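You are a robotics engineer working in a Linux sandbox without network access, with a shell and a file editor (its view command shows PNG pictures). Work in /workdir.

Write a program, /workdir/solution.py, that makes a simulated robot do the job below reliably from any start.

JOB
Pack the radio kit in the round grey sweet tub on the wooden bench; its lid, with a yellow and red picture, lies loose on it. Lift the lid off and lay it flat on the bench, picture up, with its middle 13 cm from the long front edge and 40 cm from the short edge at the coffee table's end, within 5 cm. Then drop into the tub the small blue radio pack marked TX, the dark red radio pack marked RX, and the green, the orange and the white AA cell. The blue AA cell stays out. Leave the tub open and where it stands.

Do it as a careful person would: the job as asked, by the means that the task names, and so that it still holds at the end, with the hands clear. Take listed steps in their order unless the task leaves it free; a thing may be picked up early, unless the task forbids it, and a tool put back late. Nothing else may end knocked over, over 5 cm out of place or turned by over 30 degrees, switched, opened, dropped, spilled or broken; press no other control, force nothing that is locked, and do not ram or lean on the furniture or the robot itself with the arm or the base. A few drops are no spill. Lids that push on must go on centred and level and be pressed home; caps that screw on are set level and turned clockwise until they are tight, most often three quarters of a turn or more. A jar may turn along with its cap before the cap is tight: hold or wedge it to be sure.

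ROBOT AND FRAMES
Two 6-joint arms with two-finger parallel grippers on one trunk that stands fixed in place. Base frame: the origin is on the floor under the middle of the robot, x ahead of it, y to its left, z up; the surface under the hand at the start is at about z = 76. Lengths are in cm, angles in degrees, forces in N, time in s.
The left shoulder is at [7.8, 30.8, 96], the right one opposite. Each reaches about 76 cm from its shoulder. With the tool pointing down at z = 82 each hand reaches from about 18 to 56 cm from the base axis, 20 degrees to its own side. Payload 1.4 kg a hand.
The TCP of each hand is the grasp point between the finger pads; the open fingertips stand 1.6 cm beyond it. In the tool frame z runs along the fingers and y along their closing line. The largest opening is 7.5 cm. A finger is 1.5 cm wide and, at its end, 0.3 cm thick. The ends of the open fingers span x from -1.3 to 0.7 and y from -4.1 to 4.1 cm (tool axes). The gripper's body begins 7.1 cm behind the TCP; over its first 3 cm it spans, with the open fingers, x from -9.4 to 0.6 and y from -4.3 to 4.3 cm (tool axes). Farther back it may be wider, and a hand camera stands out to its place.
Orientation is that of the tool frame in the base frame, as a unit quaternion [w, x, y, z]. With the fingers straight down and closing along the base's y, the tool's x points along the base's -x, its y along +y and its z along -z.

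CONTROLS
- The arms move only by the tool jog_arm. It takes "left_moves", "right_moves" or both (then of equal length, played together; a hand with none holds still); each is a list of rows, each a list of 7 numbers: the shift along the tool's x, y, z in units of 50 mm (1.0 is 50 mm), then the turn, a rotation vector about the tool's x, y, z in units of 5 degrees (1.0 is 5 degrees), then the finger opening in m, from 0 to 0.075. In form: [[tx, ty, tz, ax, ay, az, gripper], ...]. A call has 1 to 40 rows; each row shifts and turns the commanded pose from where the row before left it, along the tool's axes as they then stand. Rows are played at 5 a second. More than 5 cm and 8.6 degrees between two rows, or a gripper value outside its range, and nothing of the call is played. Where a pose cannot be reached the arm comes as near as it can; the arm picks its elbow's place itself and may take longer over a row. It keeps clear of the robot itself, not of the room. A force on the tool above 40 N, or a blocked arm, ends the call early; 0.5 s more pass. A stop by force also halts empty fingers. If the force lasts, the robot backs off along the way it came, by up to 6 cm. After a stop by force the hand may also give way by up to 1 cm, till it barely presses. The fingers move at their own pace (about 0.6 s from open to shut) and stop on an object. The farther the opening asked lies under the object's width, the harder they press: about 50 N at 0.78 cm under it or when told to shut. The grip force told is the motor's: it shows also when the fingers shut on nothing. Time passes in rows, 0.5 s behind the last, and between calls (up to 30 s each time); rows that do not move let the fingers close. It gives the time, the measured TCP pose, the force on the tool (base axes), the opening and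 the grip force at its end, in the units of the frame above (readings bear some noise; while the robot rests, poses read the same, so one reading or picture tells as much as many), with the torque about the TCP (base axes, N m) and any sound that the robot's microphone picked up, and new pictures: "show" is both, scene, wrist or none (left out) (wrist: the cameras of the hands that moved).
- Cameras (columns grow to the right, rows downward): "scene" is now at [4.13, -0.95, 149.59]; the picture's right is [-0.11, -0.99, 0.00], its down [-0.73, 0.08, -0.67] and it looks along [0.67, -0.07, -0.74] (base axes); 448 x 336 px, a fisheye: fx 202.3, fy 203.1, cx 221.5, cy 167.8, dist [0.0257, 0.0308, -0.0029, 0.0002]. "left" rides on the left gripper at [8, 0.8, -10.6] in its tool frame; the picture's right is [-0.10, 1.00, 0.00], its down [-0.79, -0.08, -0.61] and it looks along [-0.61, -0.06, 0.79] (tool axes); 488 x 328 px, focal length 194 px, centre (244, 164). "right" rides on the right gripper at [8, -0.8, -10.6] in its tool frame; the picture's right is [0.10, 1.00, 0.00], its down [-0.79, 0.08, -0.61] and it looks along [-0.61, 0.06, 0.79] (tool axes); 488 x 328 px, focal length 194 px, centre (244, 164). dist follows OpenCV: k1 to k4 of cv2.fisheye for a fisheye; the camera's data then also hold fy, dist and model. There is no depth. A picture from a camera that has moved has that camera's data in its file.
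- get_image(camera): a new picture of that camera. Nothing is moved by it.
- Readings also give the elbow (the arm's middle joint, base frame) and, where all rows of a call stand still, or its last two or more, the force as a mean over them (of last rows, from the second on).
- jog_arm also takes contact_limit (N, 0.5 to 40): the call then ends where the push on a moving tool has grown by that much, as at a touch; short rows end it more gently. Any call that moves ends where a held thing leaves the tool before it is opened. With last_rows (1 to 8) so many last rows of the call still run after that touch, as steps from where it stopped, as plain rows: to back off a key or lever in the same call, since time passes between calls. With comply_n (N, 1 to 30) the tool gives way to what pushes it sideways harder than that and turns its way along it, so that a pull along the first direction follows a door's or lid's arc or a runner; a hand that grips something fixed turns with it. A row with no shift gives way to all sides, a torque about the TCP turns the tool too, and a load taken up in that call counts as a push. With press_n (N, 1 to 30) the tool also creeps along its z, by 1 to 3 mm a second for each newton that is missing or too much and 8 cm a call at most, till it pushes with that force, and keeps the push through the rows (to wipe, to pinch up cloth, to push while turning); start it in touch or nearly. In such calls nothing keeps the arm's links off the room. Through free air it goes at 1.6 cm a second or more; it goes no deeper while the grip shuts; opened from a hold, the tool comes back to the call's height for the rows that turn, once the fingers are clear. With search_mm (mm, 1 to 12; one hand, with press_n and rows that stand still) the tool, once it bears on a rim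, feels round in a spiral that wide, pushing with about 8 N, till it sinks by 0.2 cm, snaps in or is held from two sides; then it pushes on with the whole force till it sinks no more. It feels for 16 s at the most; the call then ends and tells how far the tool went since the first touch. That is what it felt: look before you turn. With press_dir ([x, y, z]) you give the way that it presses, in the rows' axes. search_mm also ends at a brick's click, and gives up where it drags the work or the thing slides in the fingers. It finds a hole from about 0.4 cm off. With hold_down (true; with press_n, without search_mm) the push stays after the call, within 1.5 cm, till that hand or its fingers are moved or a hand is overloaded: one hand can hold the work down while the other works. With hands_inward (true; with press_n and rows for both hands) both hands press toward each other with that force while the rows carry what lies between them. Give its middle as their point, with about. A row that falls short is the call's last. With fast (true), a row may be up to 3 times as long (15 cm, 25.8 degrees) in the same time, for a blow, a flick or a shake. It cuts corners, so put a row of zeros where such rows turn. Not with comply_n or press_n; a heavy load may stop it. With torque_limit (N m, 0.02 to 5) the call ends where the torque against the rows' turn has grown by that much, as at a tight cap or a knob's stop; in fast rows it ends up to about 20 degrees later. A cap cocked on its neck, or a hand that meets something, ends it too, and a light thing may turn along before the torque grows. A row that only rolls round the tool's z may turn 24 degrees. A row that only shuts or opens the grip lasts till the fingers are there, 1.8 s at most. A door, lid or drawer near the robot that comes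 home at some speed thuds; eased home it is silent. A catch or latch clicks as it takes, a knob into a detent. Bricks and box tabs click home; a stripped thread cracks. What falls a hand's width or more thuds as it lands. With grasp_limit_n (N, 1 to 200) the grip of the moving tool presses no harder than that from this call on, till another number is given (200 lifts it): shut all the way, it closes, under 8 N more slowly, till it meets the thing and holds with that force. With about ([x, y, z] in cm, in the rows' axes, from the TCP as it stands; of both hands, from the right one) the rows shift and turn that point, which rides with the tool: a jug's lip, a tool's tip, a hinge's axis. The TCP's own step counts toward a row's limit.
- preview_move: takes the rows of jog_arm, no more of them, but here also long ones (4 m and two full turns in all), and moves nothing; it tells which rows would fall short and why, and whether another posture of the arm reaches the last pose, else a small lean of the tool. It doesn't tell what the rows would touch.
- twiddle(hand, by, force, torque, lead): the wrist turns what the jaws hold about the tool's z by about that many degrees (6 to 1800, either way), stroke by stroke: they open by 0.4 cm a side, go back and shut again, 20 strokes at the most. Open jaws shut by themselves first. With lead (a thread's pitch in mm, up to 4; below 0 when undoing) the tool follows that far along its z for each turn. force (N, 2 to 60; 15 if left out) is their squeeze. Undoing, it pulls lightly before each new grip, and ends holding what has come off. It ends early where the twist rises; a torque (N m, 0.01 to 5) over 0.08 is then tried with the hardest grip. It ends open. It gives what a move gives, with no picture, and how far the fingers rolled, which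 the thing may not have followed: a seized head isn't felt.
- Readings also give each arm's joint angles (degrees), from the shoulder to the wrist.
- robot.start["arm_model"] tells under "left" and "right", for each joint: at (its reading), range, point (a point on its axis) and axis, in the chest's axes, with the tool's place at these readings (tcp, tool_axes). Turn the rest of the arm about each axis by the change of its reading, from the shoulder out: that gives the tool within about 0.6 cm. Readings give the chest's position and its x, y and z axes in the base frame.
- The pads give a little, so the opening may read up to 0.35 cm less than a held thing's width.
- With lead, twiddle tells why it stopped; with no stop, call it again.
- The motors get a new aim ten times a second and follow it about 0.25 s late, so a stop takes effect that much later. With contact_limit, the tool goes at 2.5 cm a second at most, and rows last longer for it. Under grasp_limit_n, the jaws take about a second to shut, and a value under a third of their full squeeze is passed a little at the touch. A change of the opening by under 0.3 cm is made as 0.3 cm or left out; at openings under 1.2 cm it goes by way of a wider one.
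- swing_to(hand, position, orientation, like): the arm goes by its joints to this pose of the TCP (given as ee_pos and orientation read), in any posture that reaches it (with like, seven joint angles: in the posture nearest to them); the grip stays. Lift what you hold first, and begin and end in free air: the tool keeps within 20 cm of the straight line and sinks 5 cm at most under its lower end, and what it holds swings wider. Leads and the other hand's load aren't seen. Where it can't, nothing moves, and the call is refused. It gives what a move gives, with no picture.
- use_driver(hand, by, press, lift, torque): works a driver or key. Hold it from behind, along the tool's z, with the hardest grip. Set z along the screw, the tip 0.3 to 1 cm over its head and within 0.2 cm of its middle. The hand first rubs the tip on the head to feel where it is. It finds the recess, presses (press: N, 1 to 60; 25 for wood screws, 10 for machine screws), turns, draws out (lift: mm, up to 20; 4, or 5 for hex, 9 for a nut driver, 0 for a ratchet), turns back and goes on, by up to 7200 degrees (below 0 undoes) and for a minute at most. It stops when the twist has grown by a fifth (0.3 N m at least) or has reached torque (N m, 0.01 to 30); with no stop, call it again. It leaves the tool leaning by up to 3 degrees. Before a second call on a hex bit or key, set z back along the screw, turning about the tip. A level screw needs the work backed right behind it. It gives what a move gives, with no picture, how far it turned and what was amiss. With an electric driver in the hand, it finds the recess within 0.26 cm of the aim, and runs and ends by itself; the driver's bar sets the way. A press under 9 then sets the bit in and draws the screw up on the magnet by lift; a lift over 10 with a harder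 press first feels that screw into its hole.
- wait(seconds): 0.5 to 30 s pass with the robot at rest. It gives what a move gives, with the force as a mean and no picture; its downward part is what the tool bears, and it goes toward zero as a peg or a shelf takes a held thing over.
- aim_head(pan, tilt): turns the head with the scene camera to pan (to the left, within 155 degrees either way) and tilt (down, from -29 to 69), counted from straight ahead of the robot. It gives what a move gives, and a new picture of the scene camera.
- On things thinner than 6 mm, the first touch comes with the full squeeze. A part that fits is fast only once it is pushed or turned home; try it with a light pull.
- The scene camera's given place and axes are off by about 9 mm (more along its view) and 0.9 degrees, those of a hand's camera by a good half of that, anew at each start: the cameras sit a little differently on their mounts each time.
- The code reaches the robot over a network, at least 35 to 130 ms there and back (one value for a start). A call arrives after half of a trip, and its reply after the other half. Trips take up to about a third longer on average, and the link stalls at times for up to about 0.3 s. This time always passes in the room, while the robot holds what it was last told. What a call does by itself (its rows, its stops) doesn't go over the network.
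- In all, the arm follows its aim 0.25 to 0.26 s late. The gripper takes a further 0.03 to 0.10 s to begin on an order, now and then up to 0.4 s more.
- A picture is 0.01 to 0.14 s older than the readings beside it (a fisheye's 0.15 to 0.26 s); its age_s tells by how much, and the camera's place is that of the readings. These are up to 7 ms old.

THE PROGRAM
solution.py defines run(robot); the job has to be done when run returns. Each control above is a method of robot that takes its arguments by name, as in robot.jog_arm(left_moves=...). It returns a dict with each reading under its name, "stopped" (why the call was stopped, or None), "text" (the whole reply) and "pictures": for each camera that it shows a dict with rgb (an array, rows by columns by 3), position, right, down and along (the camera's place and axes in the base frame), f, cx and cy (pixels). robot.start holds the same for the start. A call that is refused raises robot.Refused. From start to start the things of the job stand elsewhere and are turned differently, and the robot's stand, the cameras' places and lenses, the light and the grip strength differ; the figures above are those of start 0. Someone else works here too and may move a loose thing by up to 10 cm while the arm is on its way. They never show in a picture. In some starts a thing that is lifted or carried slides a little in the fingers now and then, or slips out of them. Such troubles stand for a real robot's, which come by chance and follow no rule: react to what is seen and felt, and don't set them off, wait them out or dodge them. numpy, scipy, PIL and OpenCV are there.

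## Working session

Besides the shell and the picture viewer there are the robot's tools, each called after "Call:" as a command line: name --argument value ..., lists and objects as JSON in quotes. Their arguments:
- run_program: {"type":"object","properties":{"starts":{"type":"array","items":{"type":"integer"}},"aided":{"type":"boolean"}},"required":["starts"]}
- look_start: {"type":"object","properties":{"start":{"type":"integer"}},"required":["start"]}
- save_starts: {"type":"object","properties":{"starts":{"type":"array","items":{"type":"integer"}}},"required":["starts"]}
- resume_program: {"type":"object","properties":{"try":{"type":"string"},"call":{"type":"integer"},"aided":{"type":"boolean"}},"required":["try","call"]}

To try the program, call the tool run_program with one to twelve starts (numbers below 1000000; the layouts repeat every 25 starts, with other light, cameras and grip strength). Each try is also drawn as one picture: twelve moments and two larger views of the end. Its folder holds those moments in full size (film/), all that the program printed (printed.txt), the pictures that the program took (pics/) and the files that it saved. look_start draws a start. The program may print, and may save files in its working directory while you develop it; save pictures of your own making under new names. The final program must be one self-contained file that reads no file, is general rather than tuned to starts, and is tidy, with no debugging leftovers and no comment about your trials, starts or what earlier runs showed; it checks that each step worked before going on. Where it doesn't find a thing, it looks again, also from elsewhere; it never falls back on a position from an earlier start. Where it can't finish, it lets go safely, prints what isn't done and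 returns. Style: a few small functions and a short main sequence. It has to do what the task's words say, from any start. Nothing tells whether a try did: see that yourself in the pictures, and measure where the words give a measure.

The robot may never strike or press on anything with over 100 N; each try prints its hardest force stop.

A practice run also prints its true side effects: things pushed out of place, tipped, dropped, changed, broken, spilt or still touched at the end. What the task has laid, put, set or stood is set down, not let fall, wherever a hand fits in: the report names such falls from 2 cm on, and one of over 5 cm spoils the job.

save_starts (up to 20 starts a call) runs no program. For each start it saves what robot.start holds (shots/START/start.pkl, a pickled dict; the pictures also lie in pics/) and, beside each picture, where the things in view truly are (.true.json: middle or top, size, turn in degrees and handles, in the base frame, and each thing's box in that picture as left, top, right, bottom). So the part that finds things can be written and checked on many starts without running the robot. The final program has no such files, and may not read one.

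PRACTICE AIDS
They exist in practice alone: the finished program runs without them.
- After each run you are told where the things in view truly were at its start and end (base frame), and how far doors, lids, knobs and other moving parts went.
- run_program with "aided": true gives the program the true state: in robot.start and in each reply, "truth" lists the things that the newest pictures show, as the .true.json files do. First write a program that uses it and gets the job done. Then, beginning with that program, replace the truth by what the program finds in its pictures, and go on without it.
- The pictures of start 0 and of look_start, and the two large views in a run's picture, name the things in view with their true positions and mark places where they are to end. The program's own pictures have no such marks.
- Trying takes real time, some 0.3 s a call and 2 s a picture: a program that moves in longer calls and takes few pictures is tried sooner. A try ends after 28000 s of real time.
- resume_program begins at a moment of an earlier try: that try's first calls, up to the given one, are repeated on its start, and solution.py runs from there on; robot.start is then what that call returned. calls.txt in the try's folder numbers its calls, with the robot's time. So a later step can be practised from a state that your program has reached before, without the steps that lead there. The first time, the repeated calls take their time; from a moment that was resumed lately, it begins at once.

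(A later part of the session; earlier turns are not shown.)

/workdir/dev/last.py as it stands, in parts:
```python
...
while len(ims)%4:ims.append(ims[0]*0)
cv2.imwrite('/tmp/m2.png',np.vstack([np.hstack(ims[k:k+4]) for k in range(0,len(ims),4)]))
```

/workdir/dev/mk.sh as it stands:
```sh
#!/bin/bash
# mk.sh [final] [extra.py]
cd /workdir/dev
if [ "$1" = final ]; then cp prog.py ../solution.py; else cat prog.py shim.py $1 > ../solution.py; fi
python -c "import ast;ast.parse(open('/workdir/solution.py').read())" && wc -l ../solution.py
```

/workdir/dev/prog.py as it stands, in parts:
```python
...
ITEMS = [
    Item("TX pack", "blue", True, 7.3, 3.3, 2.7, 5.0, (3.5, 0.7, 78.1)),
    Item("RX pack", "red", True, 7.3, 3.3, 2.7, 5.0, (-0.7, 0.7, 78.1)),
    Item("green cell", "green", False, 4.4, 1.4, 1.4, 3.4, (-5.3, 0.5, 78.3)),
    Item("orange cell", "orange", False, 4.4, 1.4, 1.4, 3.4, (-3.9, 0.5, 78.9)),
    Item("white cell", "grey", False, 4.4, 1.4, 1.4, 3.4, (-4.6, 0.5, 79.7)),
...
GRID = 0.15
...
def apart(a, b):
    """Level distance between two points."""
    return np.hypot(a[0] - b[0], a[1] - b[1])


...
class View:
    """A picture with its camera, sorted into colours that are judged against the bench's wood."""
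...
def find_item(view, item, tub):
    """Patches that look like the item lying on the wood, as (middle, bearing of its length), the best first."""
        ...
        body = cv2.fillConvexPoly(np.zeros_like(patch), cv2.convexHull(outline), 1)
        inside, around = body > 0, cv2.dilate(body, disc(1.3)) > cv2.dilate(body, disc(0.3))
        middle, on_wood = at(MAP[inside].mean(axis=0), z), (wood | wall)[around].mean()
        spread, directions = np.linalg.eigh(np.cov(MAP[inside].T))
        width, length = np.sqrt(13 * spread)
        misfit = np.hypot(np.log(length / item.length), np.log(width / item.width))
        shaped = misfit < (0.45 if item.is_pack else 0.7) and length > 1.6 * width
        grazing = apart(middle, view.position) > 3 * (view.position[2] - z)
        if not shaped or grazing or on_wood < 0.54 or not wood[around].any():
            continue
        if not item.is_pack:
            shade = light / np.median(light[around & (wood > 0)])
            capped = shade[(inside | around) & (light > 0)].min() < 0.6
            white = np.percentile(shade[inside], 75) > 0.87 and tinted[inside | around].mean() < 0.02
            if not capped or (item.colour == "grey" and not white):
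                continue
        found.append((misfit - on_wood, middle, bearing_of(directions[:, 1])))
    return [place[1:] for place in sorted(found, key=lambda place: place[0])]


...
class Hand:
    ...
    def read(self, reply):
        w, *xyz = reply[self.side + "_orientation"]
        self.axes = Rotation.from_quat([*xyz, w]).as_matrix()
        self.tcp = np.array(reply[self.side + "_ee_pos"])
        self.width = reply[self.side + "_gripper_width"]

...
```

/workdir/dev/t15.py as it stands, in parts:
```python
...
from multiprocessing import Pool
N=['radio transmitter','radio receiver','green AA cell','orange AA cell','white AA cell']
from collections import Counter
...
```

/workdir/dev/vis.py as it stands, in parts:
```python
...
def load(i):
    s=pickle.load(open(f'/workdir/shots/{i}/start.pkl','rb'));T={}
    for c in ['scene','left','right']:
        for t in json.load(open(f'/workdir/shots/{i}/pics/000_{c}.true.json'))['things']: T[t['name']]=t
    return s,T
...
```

View /tmp/m1.png

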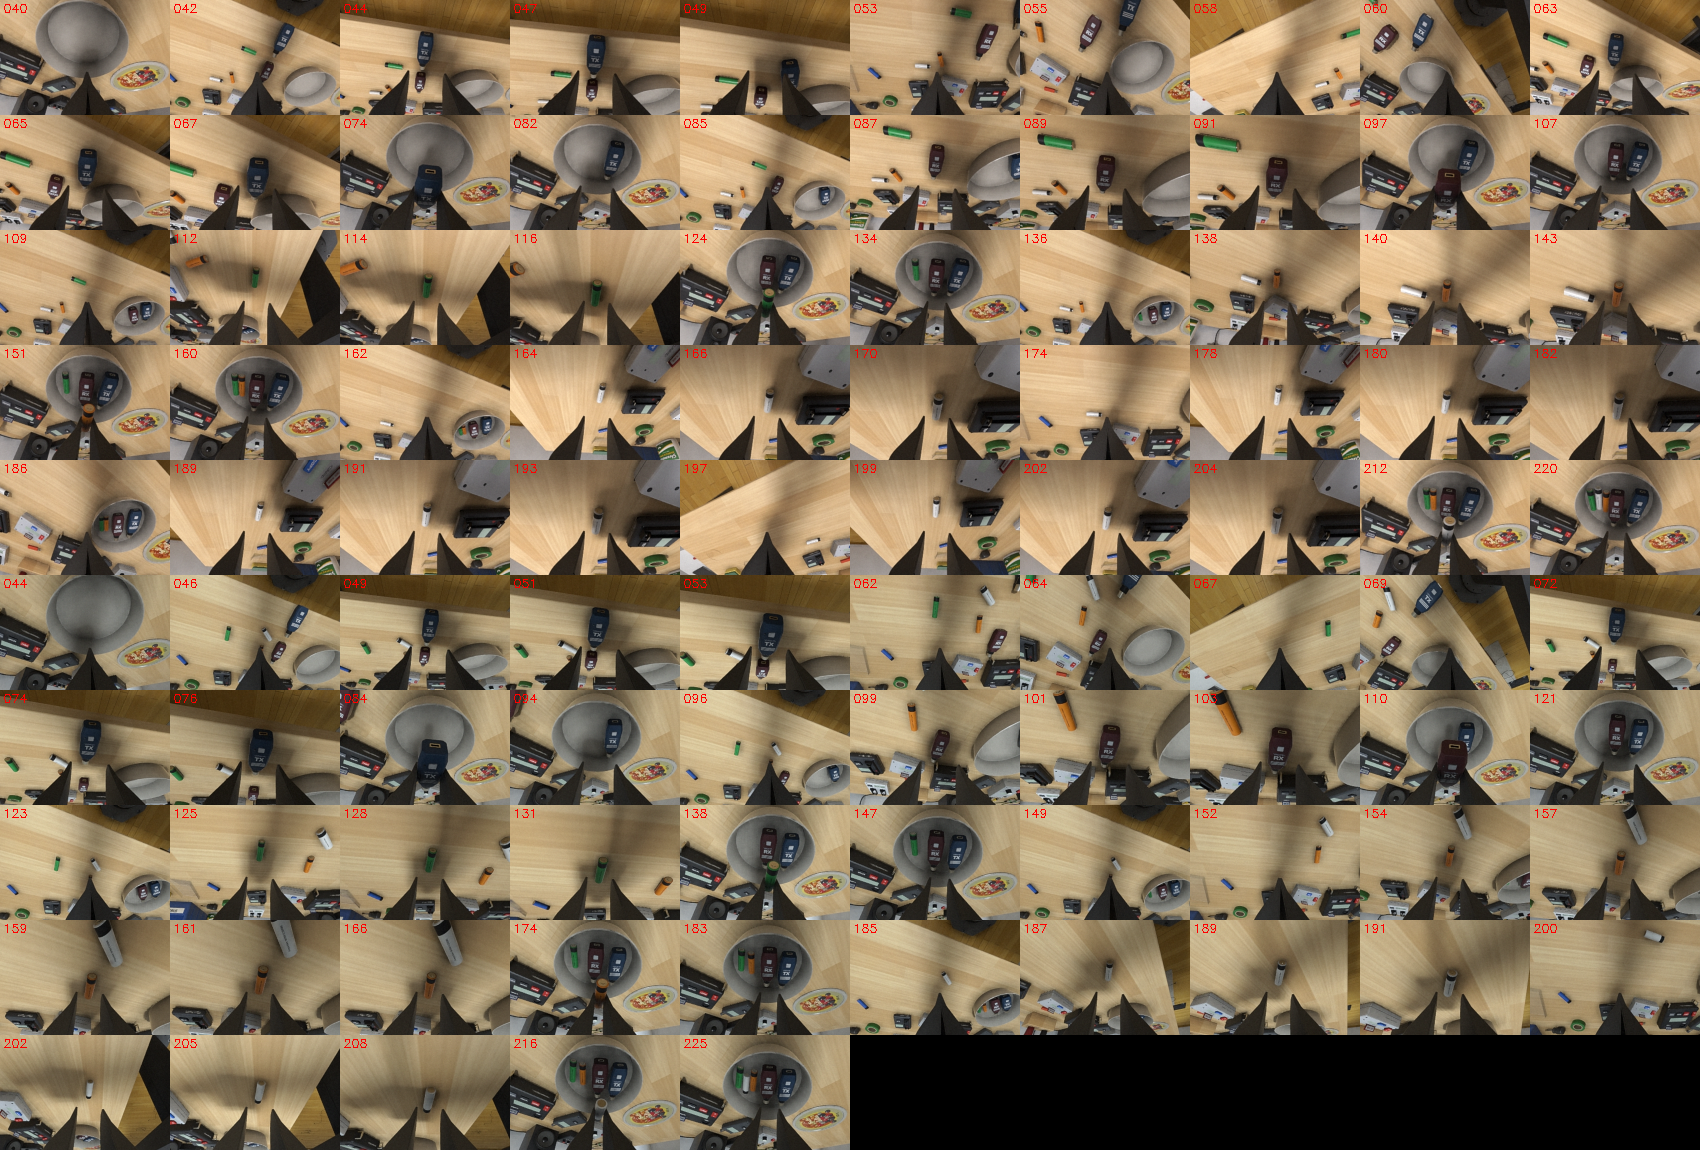

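```bash
cd /workdir/dev; cat > t32.py <<'EOF'
import sys,json,inspect,cv2
import prog
from prog import *
np.set_printoptions(precision=2,suppress=True)
src=inspect.getsource(prog.find_item)
src=src.replace("        if not shaped or","        print('    cand',middle,'L',round(length,1),'W',round(width,1),'misfit',round(misfit,2),'on_wood',round(on_wood,2),grazing)\n        if not shaped or")
src=src.replace("            if not capped or","            print('       min',shade[(inside | around) & (light > 0)].min(),'p75',np.percentile(shade[inside], 75),'tint',tinted[inside | around].mean())\n            if not capped or")
exec(src,prog.__dict__)
COL=dict(wood=(120,100,70),grey=(255,255,255),blue=(0,80,255),red=(255,0,0),green=(0,255,0),orange=(255,140,0))
a=[];b=[]
for n in sys.argv[2:]:
    f=f'../runs/{sys.argv[1]}/pics/{n}_right';pic=json.load(open(f+'.json'));pic['rgb']=cv2.imread(f+'.png')[...,::-1].copy();v=View(pic)
    print(n,prog.find_item(v,ITEMS[4],np.array([43,0,81.])))
    o=np.zeros_like(pic['rgb'])
    for k in COL:o[v.masks[k]]=COL[k]
    a.append(pic['rgb'][40:200,180:340]);b.append(o[40:200,180:340])
cv2.imwrite('/tmp/m2.png',cv2.resize(np.vstack([np.hstack(a),np.hstack(b)])[...,::-1],None,fx=2,fy=2))
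EOF
python t32.py 026_start93 166 170 182 193 204; cat t23.py
```

```text
    cand [ 74.6  -35.08  76.7 ] L 5.9 W 0.7 misfit 0.76 on_wood 0.9 False
    cand [ 66.47 -37.54  76.7 ] L 6.4 W 3.8 misfit 1.08 on_wood 0.59 False
    cand [ 56.7  -52.58  76.7 ] L 3.3 W 1.7 misfit 0.35 on_wood 0.77 False
       min 0.2890035 p75 0.88684607 tint 0.20909090909090908
    cand [ 52.81 -34.88  76.7 ] L 4.3 W 1.6 misfit 0.15 on_wood 0.96 False
       min 0.1539389 p75 1.0543216 tint 0.0
    cand [ 46.55 -70.89  76.7 ] L 10.1 W 1.6 misfit 0.85 on_wood 0.51 True
166 [(array([ 52.81, -34.88,  76.7 ]), np.float64(89.85108908598198))]
    cand [ 74.47 -36.09  76.7 ] L 3.6 W 1.0 misfit 0.4 on_wood 0.83 False
       min 0.022367887 p75 0.72765195 tint 0.0
    cand [ 57.05 -52.75  76.7 ] L 3.8 W 1.6 misfit 0.22 on_wood 0.76 False
       min 0.2979542 p75 0.9204968 tint 0.22797927461139897
    cand [ 52.89 -35.08  76.7 ] L 4.3 W 1.5 misfit 0.08 on_wood 0.95 False
       min 0.15470502 p75 0.8410542 tint 0.0
170 []
    cand [ 74.5 -36.   76.7] L 3.8 W 0.9 misfit 0.47 on_wood 0.83 False
       min 0.05757837 p75 0.72922635 tint 0.0
    cand [ 56.86 -52.78  76.7 ] L 3.3 W 1.9 misfit 0.41 on_wood 0.78 False
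       min 0.2829596 p75 0.8931064 tint 0.21757770632368703
    cand [ 52.92 -35.06  76.7 ] L 4.2 W 1.6 misfit 0.15 on_wood 0.95 False
       min 0.1511595 p75 0.8326911 tint 0.0
182 []
    cand [ 74.5  -35.82  76.7 ] L 4.2 W 0.9 misfit 0.43 on_wood 0.84 False
       min 0.19412193 p75 0.74549675 tint 0.0
    cand [ 56.86 -52.96  76.7 ] L 3.6 W 1.7 misfit 0.27 on_wood 0.76 False
       min 0.29784527 p75 0.9244474 tint 0.21536796536796537
    cand [ 52.88 -35.08  76.7 ] L 4.3 W 1.5 misfit 0.08 on_wood 0.95 False
       min 0.16223024 p75 0.8050527 tint 0.0
193 []
    cand [ 74.45 -35.66  76.7 ] L 4.4 W 1.0 misfit 0.33 on_wood 0.83 False
       min 0.14320466 p75 0.72385275 tint 0.0
    cand [ 56.77 -52.61  76.7 ] L 3.5 W 2.2 misfit 0.49 on_wood 0.77 False
       min 0.29733425 p75 0.8943417 tint 0.2441634241245136
    cand [ 52.89 -35.06  76.7 ] L 4.2 W 1.5 misfit 0.08 on_wood 0.94 False
       min 0.16487375 p75 0.8466556 tint 0.0
204 []
import sys,glob,pickle
import prog,prog_v3
from prog import *
from multiprocessing import Pool
from collections import Counter
def f(d):
    out=[]
    try:L=pickle.load(open(d+'/log.pkl','rb'))
    except:return out
    for n,fn,cur,pic,tcp,axes,T in L:
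        if fn not in('locate','close_in') or cur!='white cell':continue
        t=np.array(T['sweet tub']['centre']);c=np.array(T['white AA cell']['centre']);v=View(pic);r=[]
        for M in (prog_v3,prog):
            P=[p for p in M.find_item(v,ITEMS[4],t) if apart(p[0],t)>7 and p[0][0]<t[0]+21]
            r+=[any(apart(p[0],c)<5 for p in P),sum(apart(p[0],c)>=5 for p in P)]
        out.append((d[-11:],n,fn,*map(int,r),round(float(apart(c,t)),1),[np.round(p[0]-t)[:2].tolist() for p in P if apart(p[0],c)>=5]))
    return out
with Pool(2) as p:R=sum(p.map(f,sorted(glob.glob('../runs/01[2346789]*')+glob.glob('../runs/021*'))),[])
print(sorted(Counter(r[2:7] for r in R).items(),key=str));print([r for r in R if r[3:5]!=r[5:7] or r[6]][:40])
```

View /tmp/m2.png

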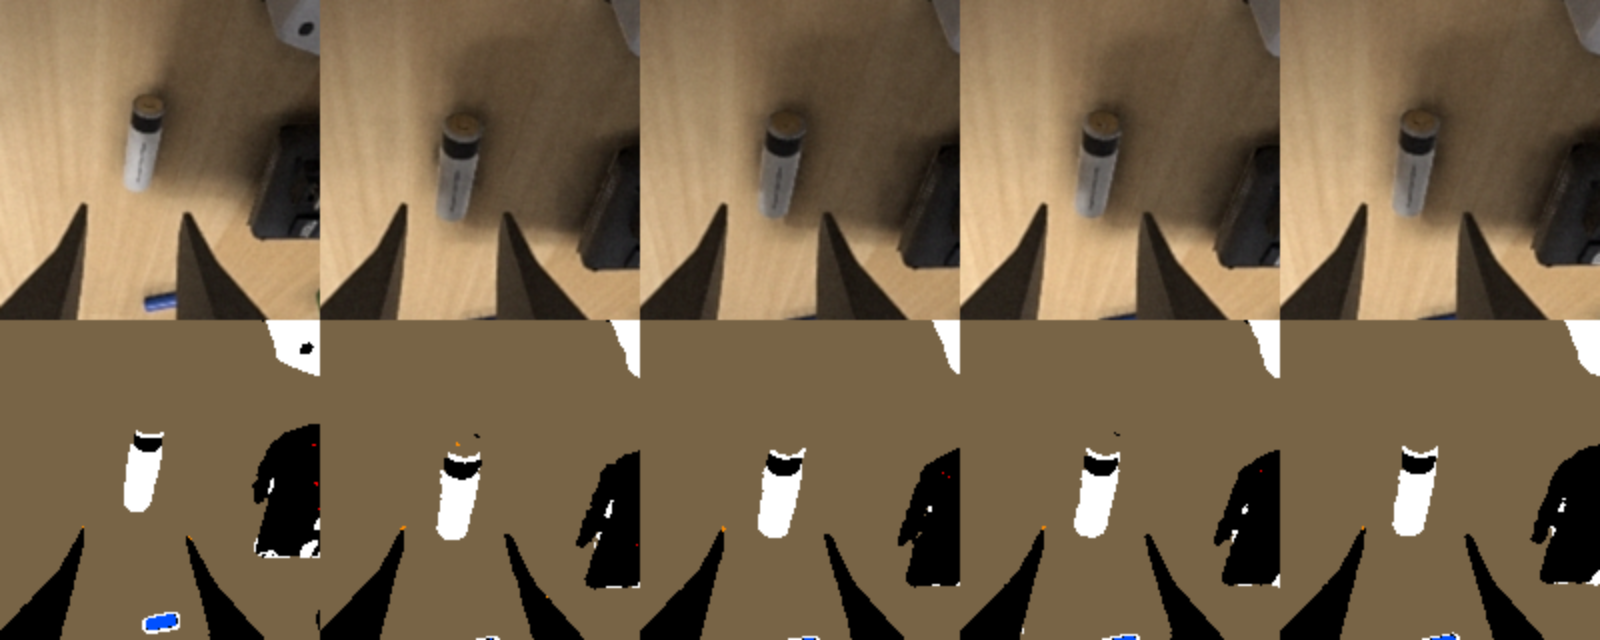

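```bash
cd /workdir/dev; cat > t33.py <<'EOF'
import sys,glob,pickle,inspect,json
import prog
from prog import *
from multiprocessing import Pool
np.set_printoptions(precision=2,suppress=True,linewidth=200)
src=inspect.getsource(prog.find_item)
src=src.replace("            if not capped or","            if capped and tinted[inside | around].mean() < 0.02: C.append((middle,[np.percentile(light[inside],75)/np.percentile(light[around & (wood > 0)],q) for q in (50,25,15)]))\n            if not capped or")
prog.C=[];exec(src,prog.__dict__)
def f(d):
    out=[]
    try:L=pickle.load(open(d+'/log.pkl','rb'))
    except:return out
    for n,fn,cur,pic,tcp,axes,T in L:
        if not(fn=='locate' or fn=='close_in' and cur=='white cell') or 'white AA cell' not in T:continue
        t=np.array(T['sweet tub']['centre']);c=np.array(T['white AA cell']['centre']);prog.C.clear();prog.find_item(View(pic),ITEMS[4],t)
        for m,r in prog.C:
            if apart(m,t)>7 and t[0]-21<m[0]<t[0]+21 and apart(m,t+[-3,25,0])>12:out.append((d[-11:],n,fn,apart(m,c)<5,r,(m-t)[:2]))
    return out
with Pool(2) as p:R=sum(p.map(f,sorted(glob.glob('../runs/01[2346789]*')+glob.glob('../runs/02[158]*'))),[])
pickle.dump(R,open('/tmp/white.pkl','wb'))
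for fn in('locate','close_in'):
  for ok in(True,False):
    a=np.array([r[4] for r in R if r[2]==fn and r[3]==ok]);print(fn,ok,len(a))
    if len(a):print(np.percentile(a,[0,1,5,25,50,75,95,100],axis=0).T)
for r in sorted([r for r in R if not r[3]],key=lambda r:-r[4][1])[:14]:print(r[:3],np.array(r[4]),r[5])
for n in (170,182,193,204):
    f=f'../runs/026_start93/pics/{n}_right';pic=json.load(open(f+'.json'));pic['rgb']=cv2.imread(f+'.png')[...,::-1].copy();prog.C.clear();prog.find_item(View(pic),ITEMS[4],np.array([43,0,81.]));print(n,np.array(prog.C[-1][1]))
EOF
time timeout 560 python t33.py
```

```text
locate True 412
[[0.96 1.01 1.03 1.07 1.1  1.13 1.21 1.52]
 [1.06 1.06 1.08 1.14 1.19 1.24 1.38 2.39]
 [1.08 1.09 1.12 1.18 1.24 1.29 1.48 2.68]]
locate False 246
[[0.56 0.66 0.68 0.73 0.79 0.86 1.04 1.3 ]
 [0.61 0.7  0.72 0.77 0.84 0.97 1.19 1.6 ]
 [0.66 0.71 0.74 0.8  0.88 1.03 1.44 1.72]]
close_in True 237
[[0.85 0.87 0.95 1.09 1.14 1.19 1.3  1.52]
 [1.13 1.15 1.17 1.24 1.31 1.4  1.63 1.94]
 [1.21 1.21 1.25 1.31 1.4  1.53 1.87 2.07]]
close_in False 27
[[0.28 0.29 0.37 0.55 0.95 1.01 1.9  2.04]
 [0.31 0.34 0.46 0.73 1.   1.26 2.17 2.91]
 [0.47 0.51 0.61 0.8  1.01 1.7  2.28 2.96]]
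('014_start60', 133, 'close_in') [1.   2.91 2.96] [  3.34 -41.64]
('028_start22', 144, 'close_in') [2.04 2.18 2.3 ] [16.96 -3.96]
('028_start22', 142, 'close_in') [1.92 2.14 2.23] [16.99 -6.66]
('019_start63', 170, 'close_in') [0.95 1.98 2.04] [ 20.48 -27.  ]
('013_start42', 122, 'close_in') [1.83 1.91 1.96] [ 18.11 -12.44]
('014_start58', 77, 'locate') [1.08 1.6  1.68] [-4.07 63.01]
('025_start84', 140, 'close_in') [1.03 1.48 1.99] [-20.53 -36.55]
('019_start62', 68, 'locate') [0.97 1.46 1.56] [-2.64 56.62]
('018_start37', 114, 'locate') [1.3  1.45 1.5 ] [-4.96 -5.49]
('018_start37', 114, 'locate') [0.95 1.43 1.57] [-1.99 56.08]
('014_start60', 123, 'locate') [1.1  1.42 1.72] [ 7.77 -1.28]
('017_start33', 62, 'locate') [0.88 1.37 1.47] [-18.14  53.18]
('017_start33', 111, 'locate') [0.9  1.36 1.48] [-18.08  51.93]
('021_start77', 57, 'locate') [1.19 1.35 1.38] [ 3.98 -6.48]
170 [0.84 1.28 1.39]
182 [0.83 1.26 1.37]
193 [0.81 1.24 1.36]
204 [0.85 1.31 1.44]
real	0m40.405s
user	1m8.733s
sys	0m8.089s
```

```bash
cd /workdir/dev; python - <<'EOF'
s=open('prog.py').read()
old="""            shade = light / np.median(light[around & (wood > 0)])
            capped = shade[(inside | around) & (light > 0)].min() < 0.6
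            white = np.percentile(shade[inside], 75) > 0.87 and tinted[inside | around].mean() < 0.02
"""
new="""            shaded_wood, usual_wood = np.percentile(light[around & (wood > 0)], [25, 50])
            capped = light[(inside | around) & (light > 0)].min() < 0.6 * usual_wood
            white = np.percentile(light[inside], 75) > 0.97 * shaded_wood and tinted[inside | around].mean() < 0.02
"""
assert old in s
open('prog.py','w').write(s.replace(old,new))
EOF
cat > t34.py <<'EOF'
import sys,glob,pickle,inspect,json
import prog
from prog import *
from multiprocessing import Pool
np.set_printoptions(precision=2,suppress=True,linewidth=200)
src=inspect.getsource(prog.find_item)
src=src.replace("        if not shaped or","        w=light[around & (wood > 0)];w=w if len(w) else np.ones(1);C.append((middle,[misfit,length/width,on_wood,light[(inside | around) & (light > 0)].min()/np.median(w),tinted[inside | around].mean(),cv2.contourArea(outline) * GRID ** 2 / (item.length * item.width)]))\n        if not shaped or")
prog.C=[];exec(src,prog.__dict__)
N=dict(zip([i.name for i in ITEMS], ['radio transmitter', 'radio receiver', 'green AA cell', 'orange AA cell', 'white AA cell']));I={i.name:i for i in ITEMS}
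def f(d):
    out=[]
    try:L=pickle.load(open(d+'/log.pkl','rb'))
    except:return out
    for n,fn,cur,pic,tcp,axes,T in L:
        if fn!='close_in':continue
        t=np.array(T['sweet tub']['centre']);c=np.array(T[N[cur]]['centre']);prog.C.clear();P=prog.find_item(View(pic),I[cur],t)
        aim=tcp+axes[:,2]*(c[2]-tcp[2])/axes[2,2]
        if apart(aim,c)>4.5:continue
        r=[r for m,r in prog.C if apart(m,c)<4]
        out.append((d[-11:],n,cur,any(apart(p[0],c)<4 for p in P),min(r) if r else None))
    return out
with Pool(2) as p:R=sum(p.map(f,sorted(glob.glob('../runs/01[2346789]*')+glob.glob('../runs/02[1258]*'))),[])
for k in I:
    a=np.array([r[4] for r in R if r[2]==k and r[4]]);print(k,len(a),'misfit aspect on_wood cap tint area');print(np.percentile(a,[0,2,50,98,100],axis=0))
for r in R:
    if not r[3]:print(r[:3],r[4] and np.array(r[4]))
EOF
time timeout 560 python t34.py
```

```text
TX pack 261 misfit aspect on_wood cap tint area
[[0.01 1.75 0.55 0.08 0.15 0.49]
 [0.01 1.85 0.61 0.1  0.18 0.59]
 [0.09 2.26 0.87 0.23 0.27 0.9 ]
 [0.3  2.62 0.94 0.29 0.39 1.19]
 [0.39 3.02 0.97 0.3  0.42 1.27]]
RX pack 304 misfit aspect on_wood cap tint area
[[0.01 1.33 0.49 0.1  0.18 0.4 ]
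 [0.02 1.83 0.57 0.14 0.2  0.57]
 [0.1  2.29 0.87 0.29 0.27 0.78]
 [0.29 2.7  0.92 0.37 0.46 1.  ]
 [0.66 3.21 0.97 0.39 0.47 1.04]]
green cell 244 misfit aspect on_wood cap tint area
[[0.01 2.67 0.83 0.15 0.   0.54]
 [0.02 2.74 0.85 0.17 0.   0.57]
 [0.08 3.16 0.97 0.24 0.   0.77]
 [0.24 3.93 1.   0.38 0.   0.99]
 [0.31 4.04 1.   0.39 0.   1.04]]
orange cell 255 misfit aspect on_wood cap tint area
[[0.01 2.55 0.72 0.16 0.   0.41]
 [0.02 2.82 0.79 0.2  0.   0.5 ]
 [0.13 3.38 0.99 0.27 0.   0.78]
 [0.31 4.38 1.   0.41 0.   1.  ]
 [0.4  4.84 1.   0.46 0.   1.08]]
white cell 265 misfit aspect on_wood cap tint area
[[0.06 2.4  0.67 0.13 0.   0.48]
 [0.08 2.46 0.86 0.14 0.   0.66]
 [0.16 2.76 0.97 0.24 0.   0.88]
 [0.27 3.38 1.   0.4  0.   1.11]
 [0.31 3.69 1.   0.45 0.   1.22]]
('014_start52', 59, 'RX pack') [0.66 1.33 0.64 0.16 0.29 0.4 ]
('017_start33', 106, 'RX pack') [0.12 2.1  0.54 0.29 0.26 0.71]
('018_start35', 111, 'RX pack') None
('018_start35', 121, 'RX pack') None
('018_start35', 124, 'RX pack') None
('018_start37', 111, 'RX pack') [0.2  1.84 0.5  0.18 0.27 0.68]
('018_start37', 121, 'RX pack') [0.21 1.81 0.5  0.14 0.26 0.67]
('018_start37', 133, 'RX pack') [0.2  1.86 0.53 0.18 0.26 0.68]
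('018_start37', 145, 'RX pack') [0.25 1.82 0.49 0.14 0.25 0.63]
('022_start75', 131, 'RX pack') None
('022_start75', 133, 'RX pack') None
('022_start75', 135, 'RX pack') None
('022_start75', 137, 'RX pack') None
real	0m54.294s
user	1m27.477s
sys	0m17.319s
```

```bash
cd /workdir/dev; cat >> t34.py <<'EOF'
print('---')
for r in sorted([r for r in R if r[4] and r[3] and r[4][2]<0.68],key=lambda r:r[4][2]):
    L={l[0]:l for l in pickle.load(open(f'../runs/{r[0]}/log.pkl','rb'))}[r[1]];T=L[6]
    print(r[:3],round(r[4][2],2),(np.array(T[N[r[2]]]['centre'])-T['sweet tub']['centre'])[:2],'INJECT' in open(f'../runs/{r[0]}/trace.txt').read())
EOF
timeout 560 python t34.py | sed -n '/---/,$p'
```

```text
---
('017_start33', 103, 'RX pack') 0.55 [  2.2 -11.4] True
('017_start32', 60, 'TX pack') 0.55 [-15.  -17.8] True
('021_start77', 52, 'TX pack') 0.56 [ -7.4 -20.9] True
('018_start37', 155, 'RX pack') 0.56 [ -1.5 -12.1] True
('017_start33', 117, 'RX pack') 0.57 [  2.2 -11.4] True
('017_start33', 115, 'RX pack') 0.57 [  2.2 -11.4] True
('017_start32', 58, 'TX pack') 0.58 [-15.  -17.8] True
('017_start32', 62, 'TX pack') 0.58 [-15.  -17.8] True
('018_start37', 140, 'RX pack') 0.59 [ -1.5 -12.1] True
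('021_start77', 84, 'TX pack') 0.59 [ -1.8 -12.5] True
('018_start37', 116, 'RX pack') 0.61 [ -1.5 -12.1] True
('021_start77', 82, 'TX pack') 0.61 [ -1.8 -12.5] True
('018_start37', 150, 'RX pack') 0.61 [ -1.5 -12.1] True
('018_start37', 130, 'RX pack') 0.62 [ -1.5 -12.1] True
('018_start37', 106, 'RX pack') 0.62 [ -1.5 -12.1] True
('017_start31', 48, 'TX pack') 0.62 [-10.9  -8.4] True
('018_start37', 152, 'RX pack') 0.62 [ -1.5 -12.1] True
('017_start33', 100, 'RX pack') 0.62 [  2.2 -11.4] True
('017_start33', 113, 'RX pack') 0.62 [  2.2 -11.4] True
('019_start62', 40, 'TX pack') 0.62 [-11.4 -17.2] False
('018_start37', 119, 'RX pack') 0.62 [ -1.5 -12.1] True
('018_start37', 142, 'RX pack') 0.63 [ -1.5 -12.1] True
('017_start31', 46, 'TX pack') 0.63 [-10.9  -8.4] True
('018_start37', 108, 'RX pack') 0.63 [ -1.5 -12.1] True
('018_start37', 128, 'RX pack') 0.63 [ -1.5 -12.1] True
('021_start77', 42, 'TX pack') 0.63 [-11.5 -17. ] True
('018_start36', 99, 'RX pack') 0.65 [-7.6 -9. ] True
('022_start79', 68, 'TX pack') 0.65 [ -2.1 -11.8] True
('018_start36', 57, 'TX pack') 0.65 [-8.7 -8. ] True
('018_start37', 58, 'TX pack') 0.65 [-8.1 -9.2] True
('021_start77', 40, 'TX pack') 0.66 [-11.5 -17. ] True
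('021_start77', 80, 'TX pack') 0.66 [ -1.8 -12.5] True
('022_start79', 73, 'TX pack') 0.66 [ -2.1 -11.8] True
('025_start82', 131, 'white cell') 0.67 [ -0.5 -38.5] False
('022_start79', 71, 'TX pack') 0.67 [ -2.1 -11.8] True
('022_start76', 238, 'white cell') 0.67 [-2.2 -9.6] True
('022_start76', 241, 'white cell') 0.68 [-2.2 -9.6] True
('018_start36', 96, 'RX pack') 0.68 [-7.6 -9. ] True
```

```bash
cd /workdir/dev; cp prog.py prog_v7.py; ./mk.sh final; cmp prog.py ../solution.py; awk 'length>120' ../solution.py | wc -l
```

```text
727 ../solution.py
0
```

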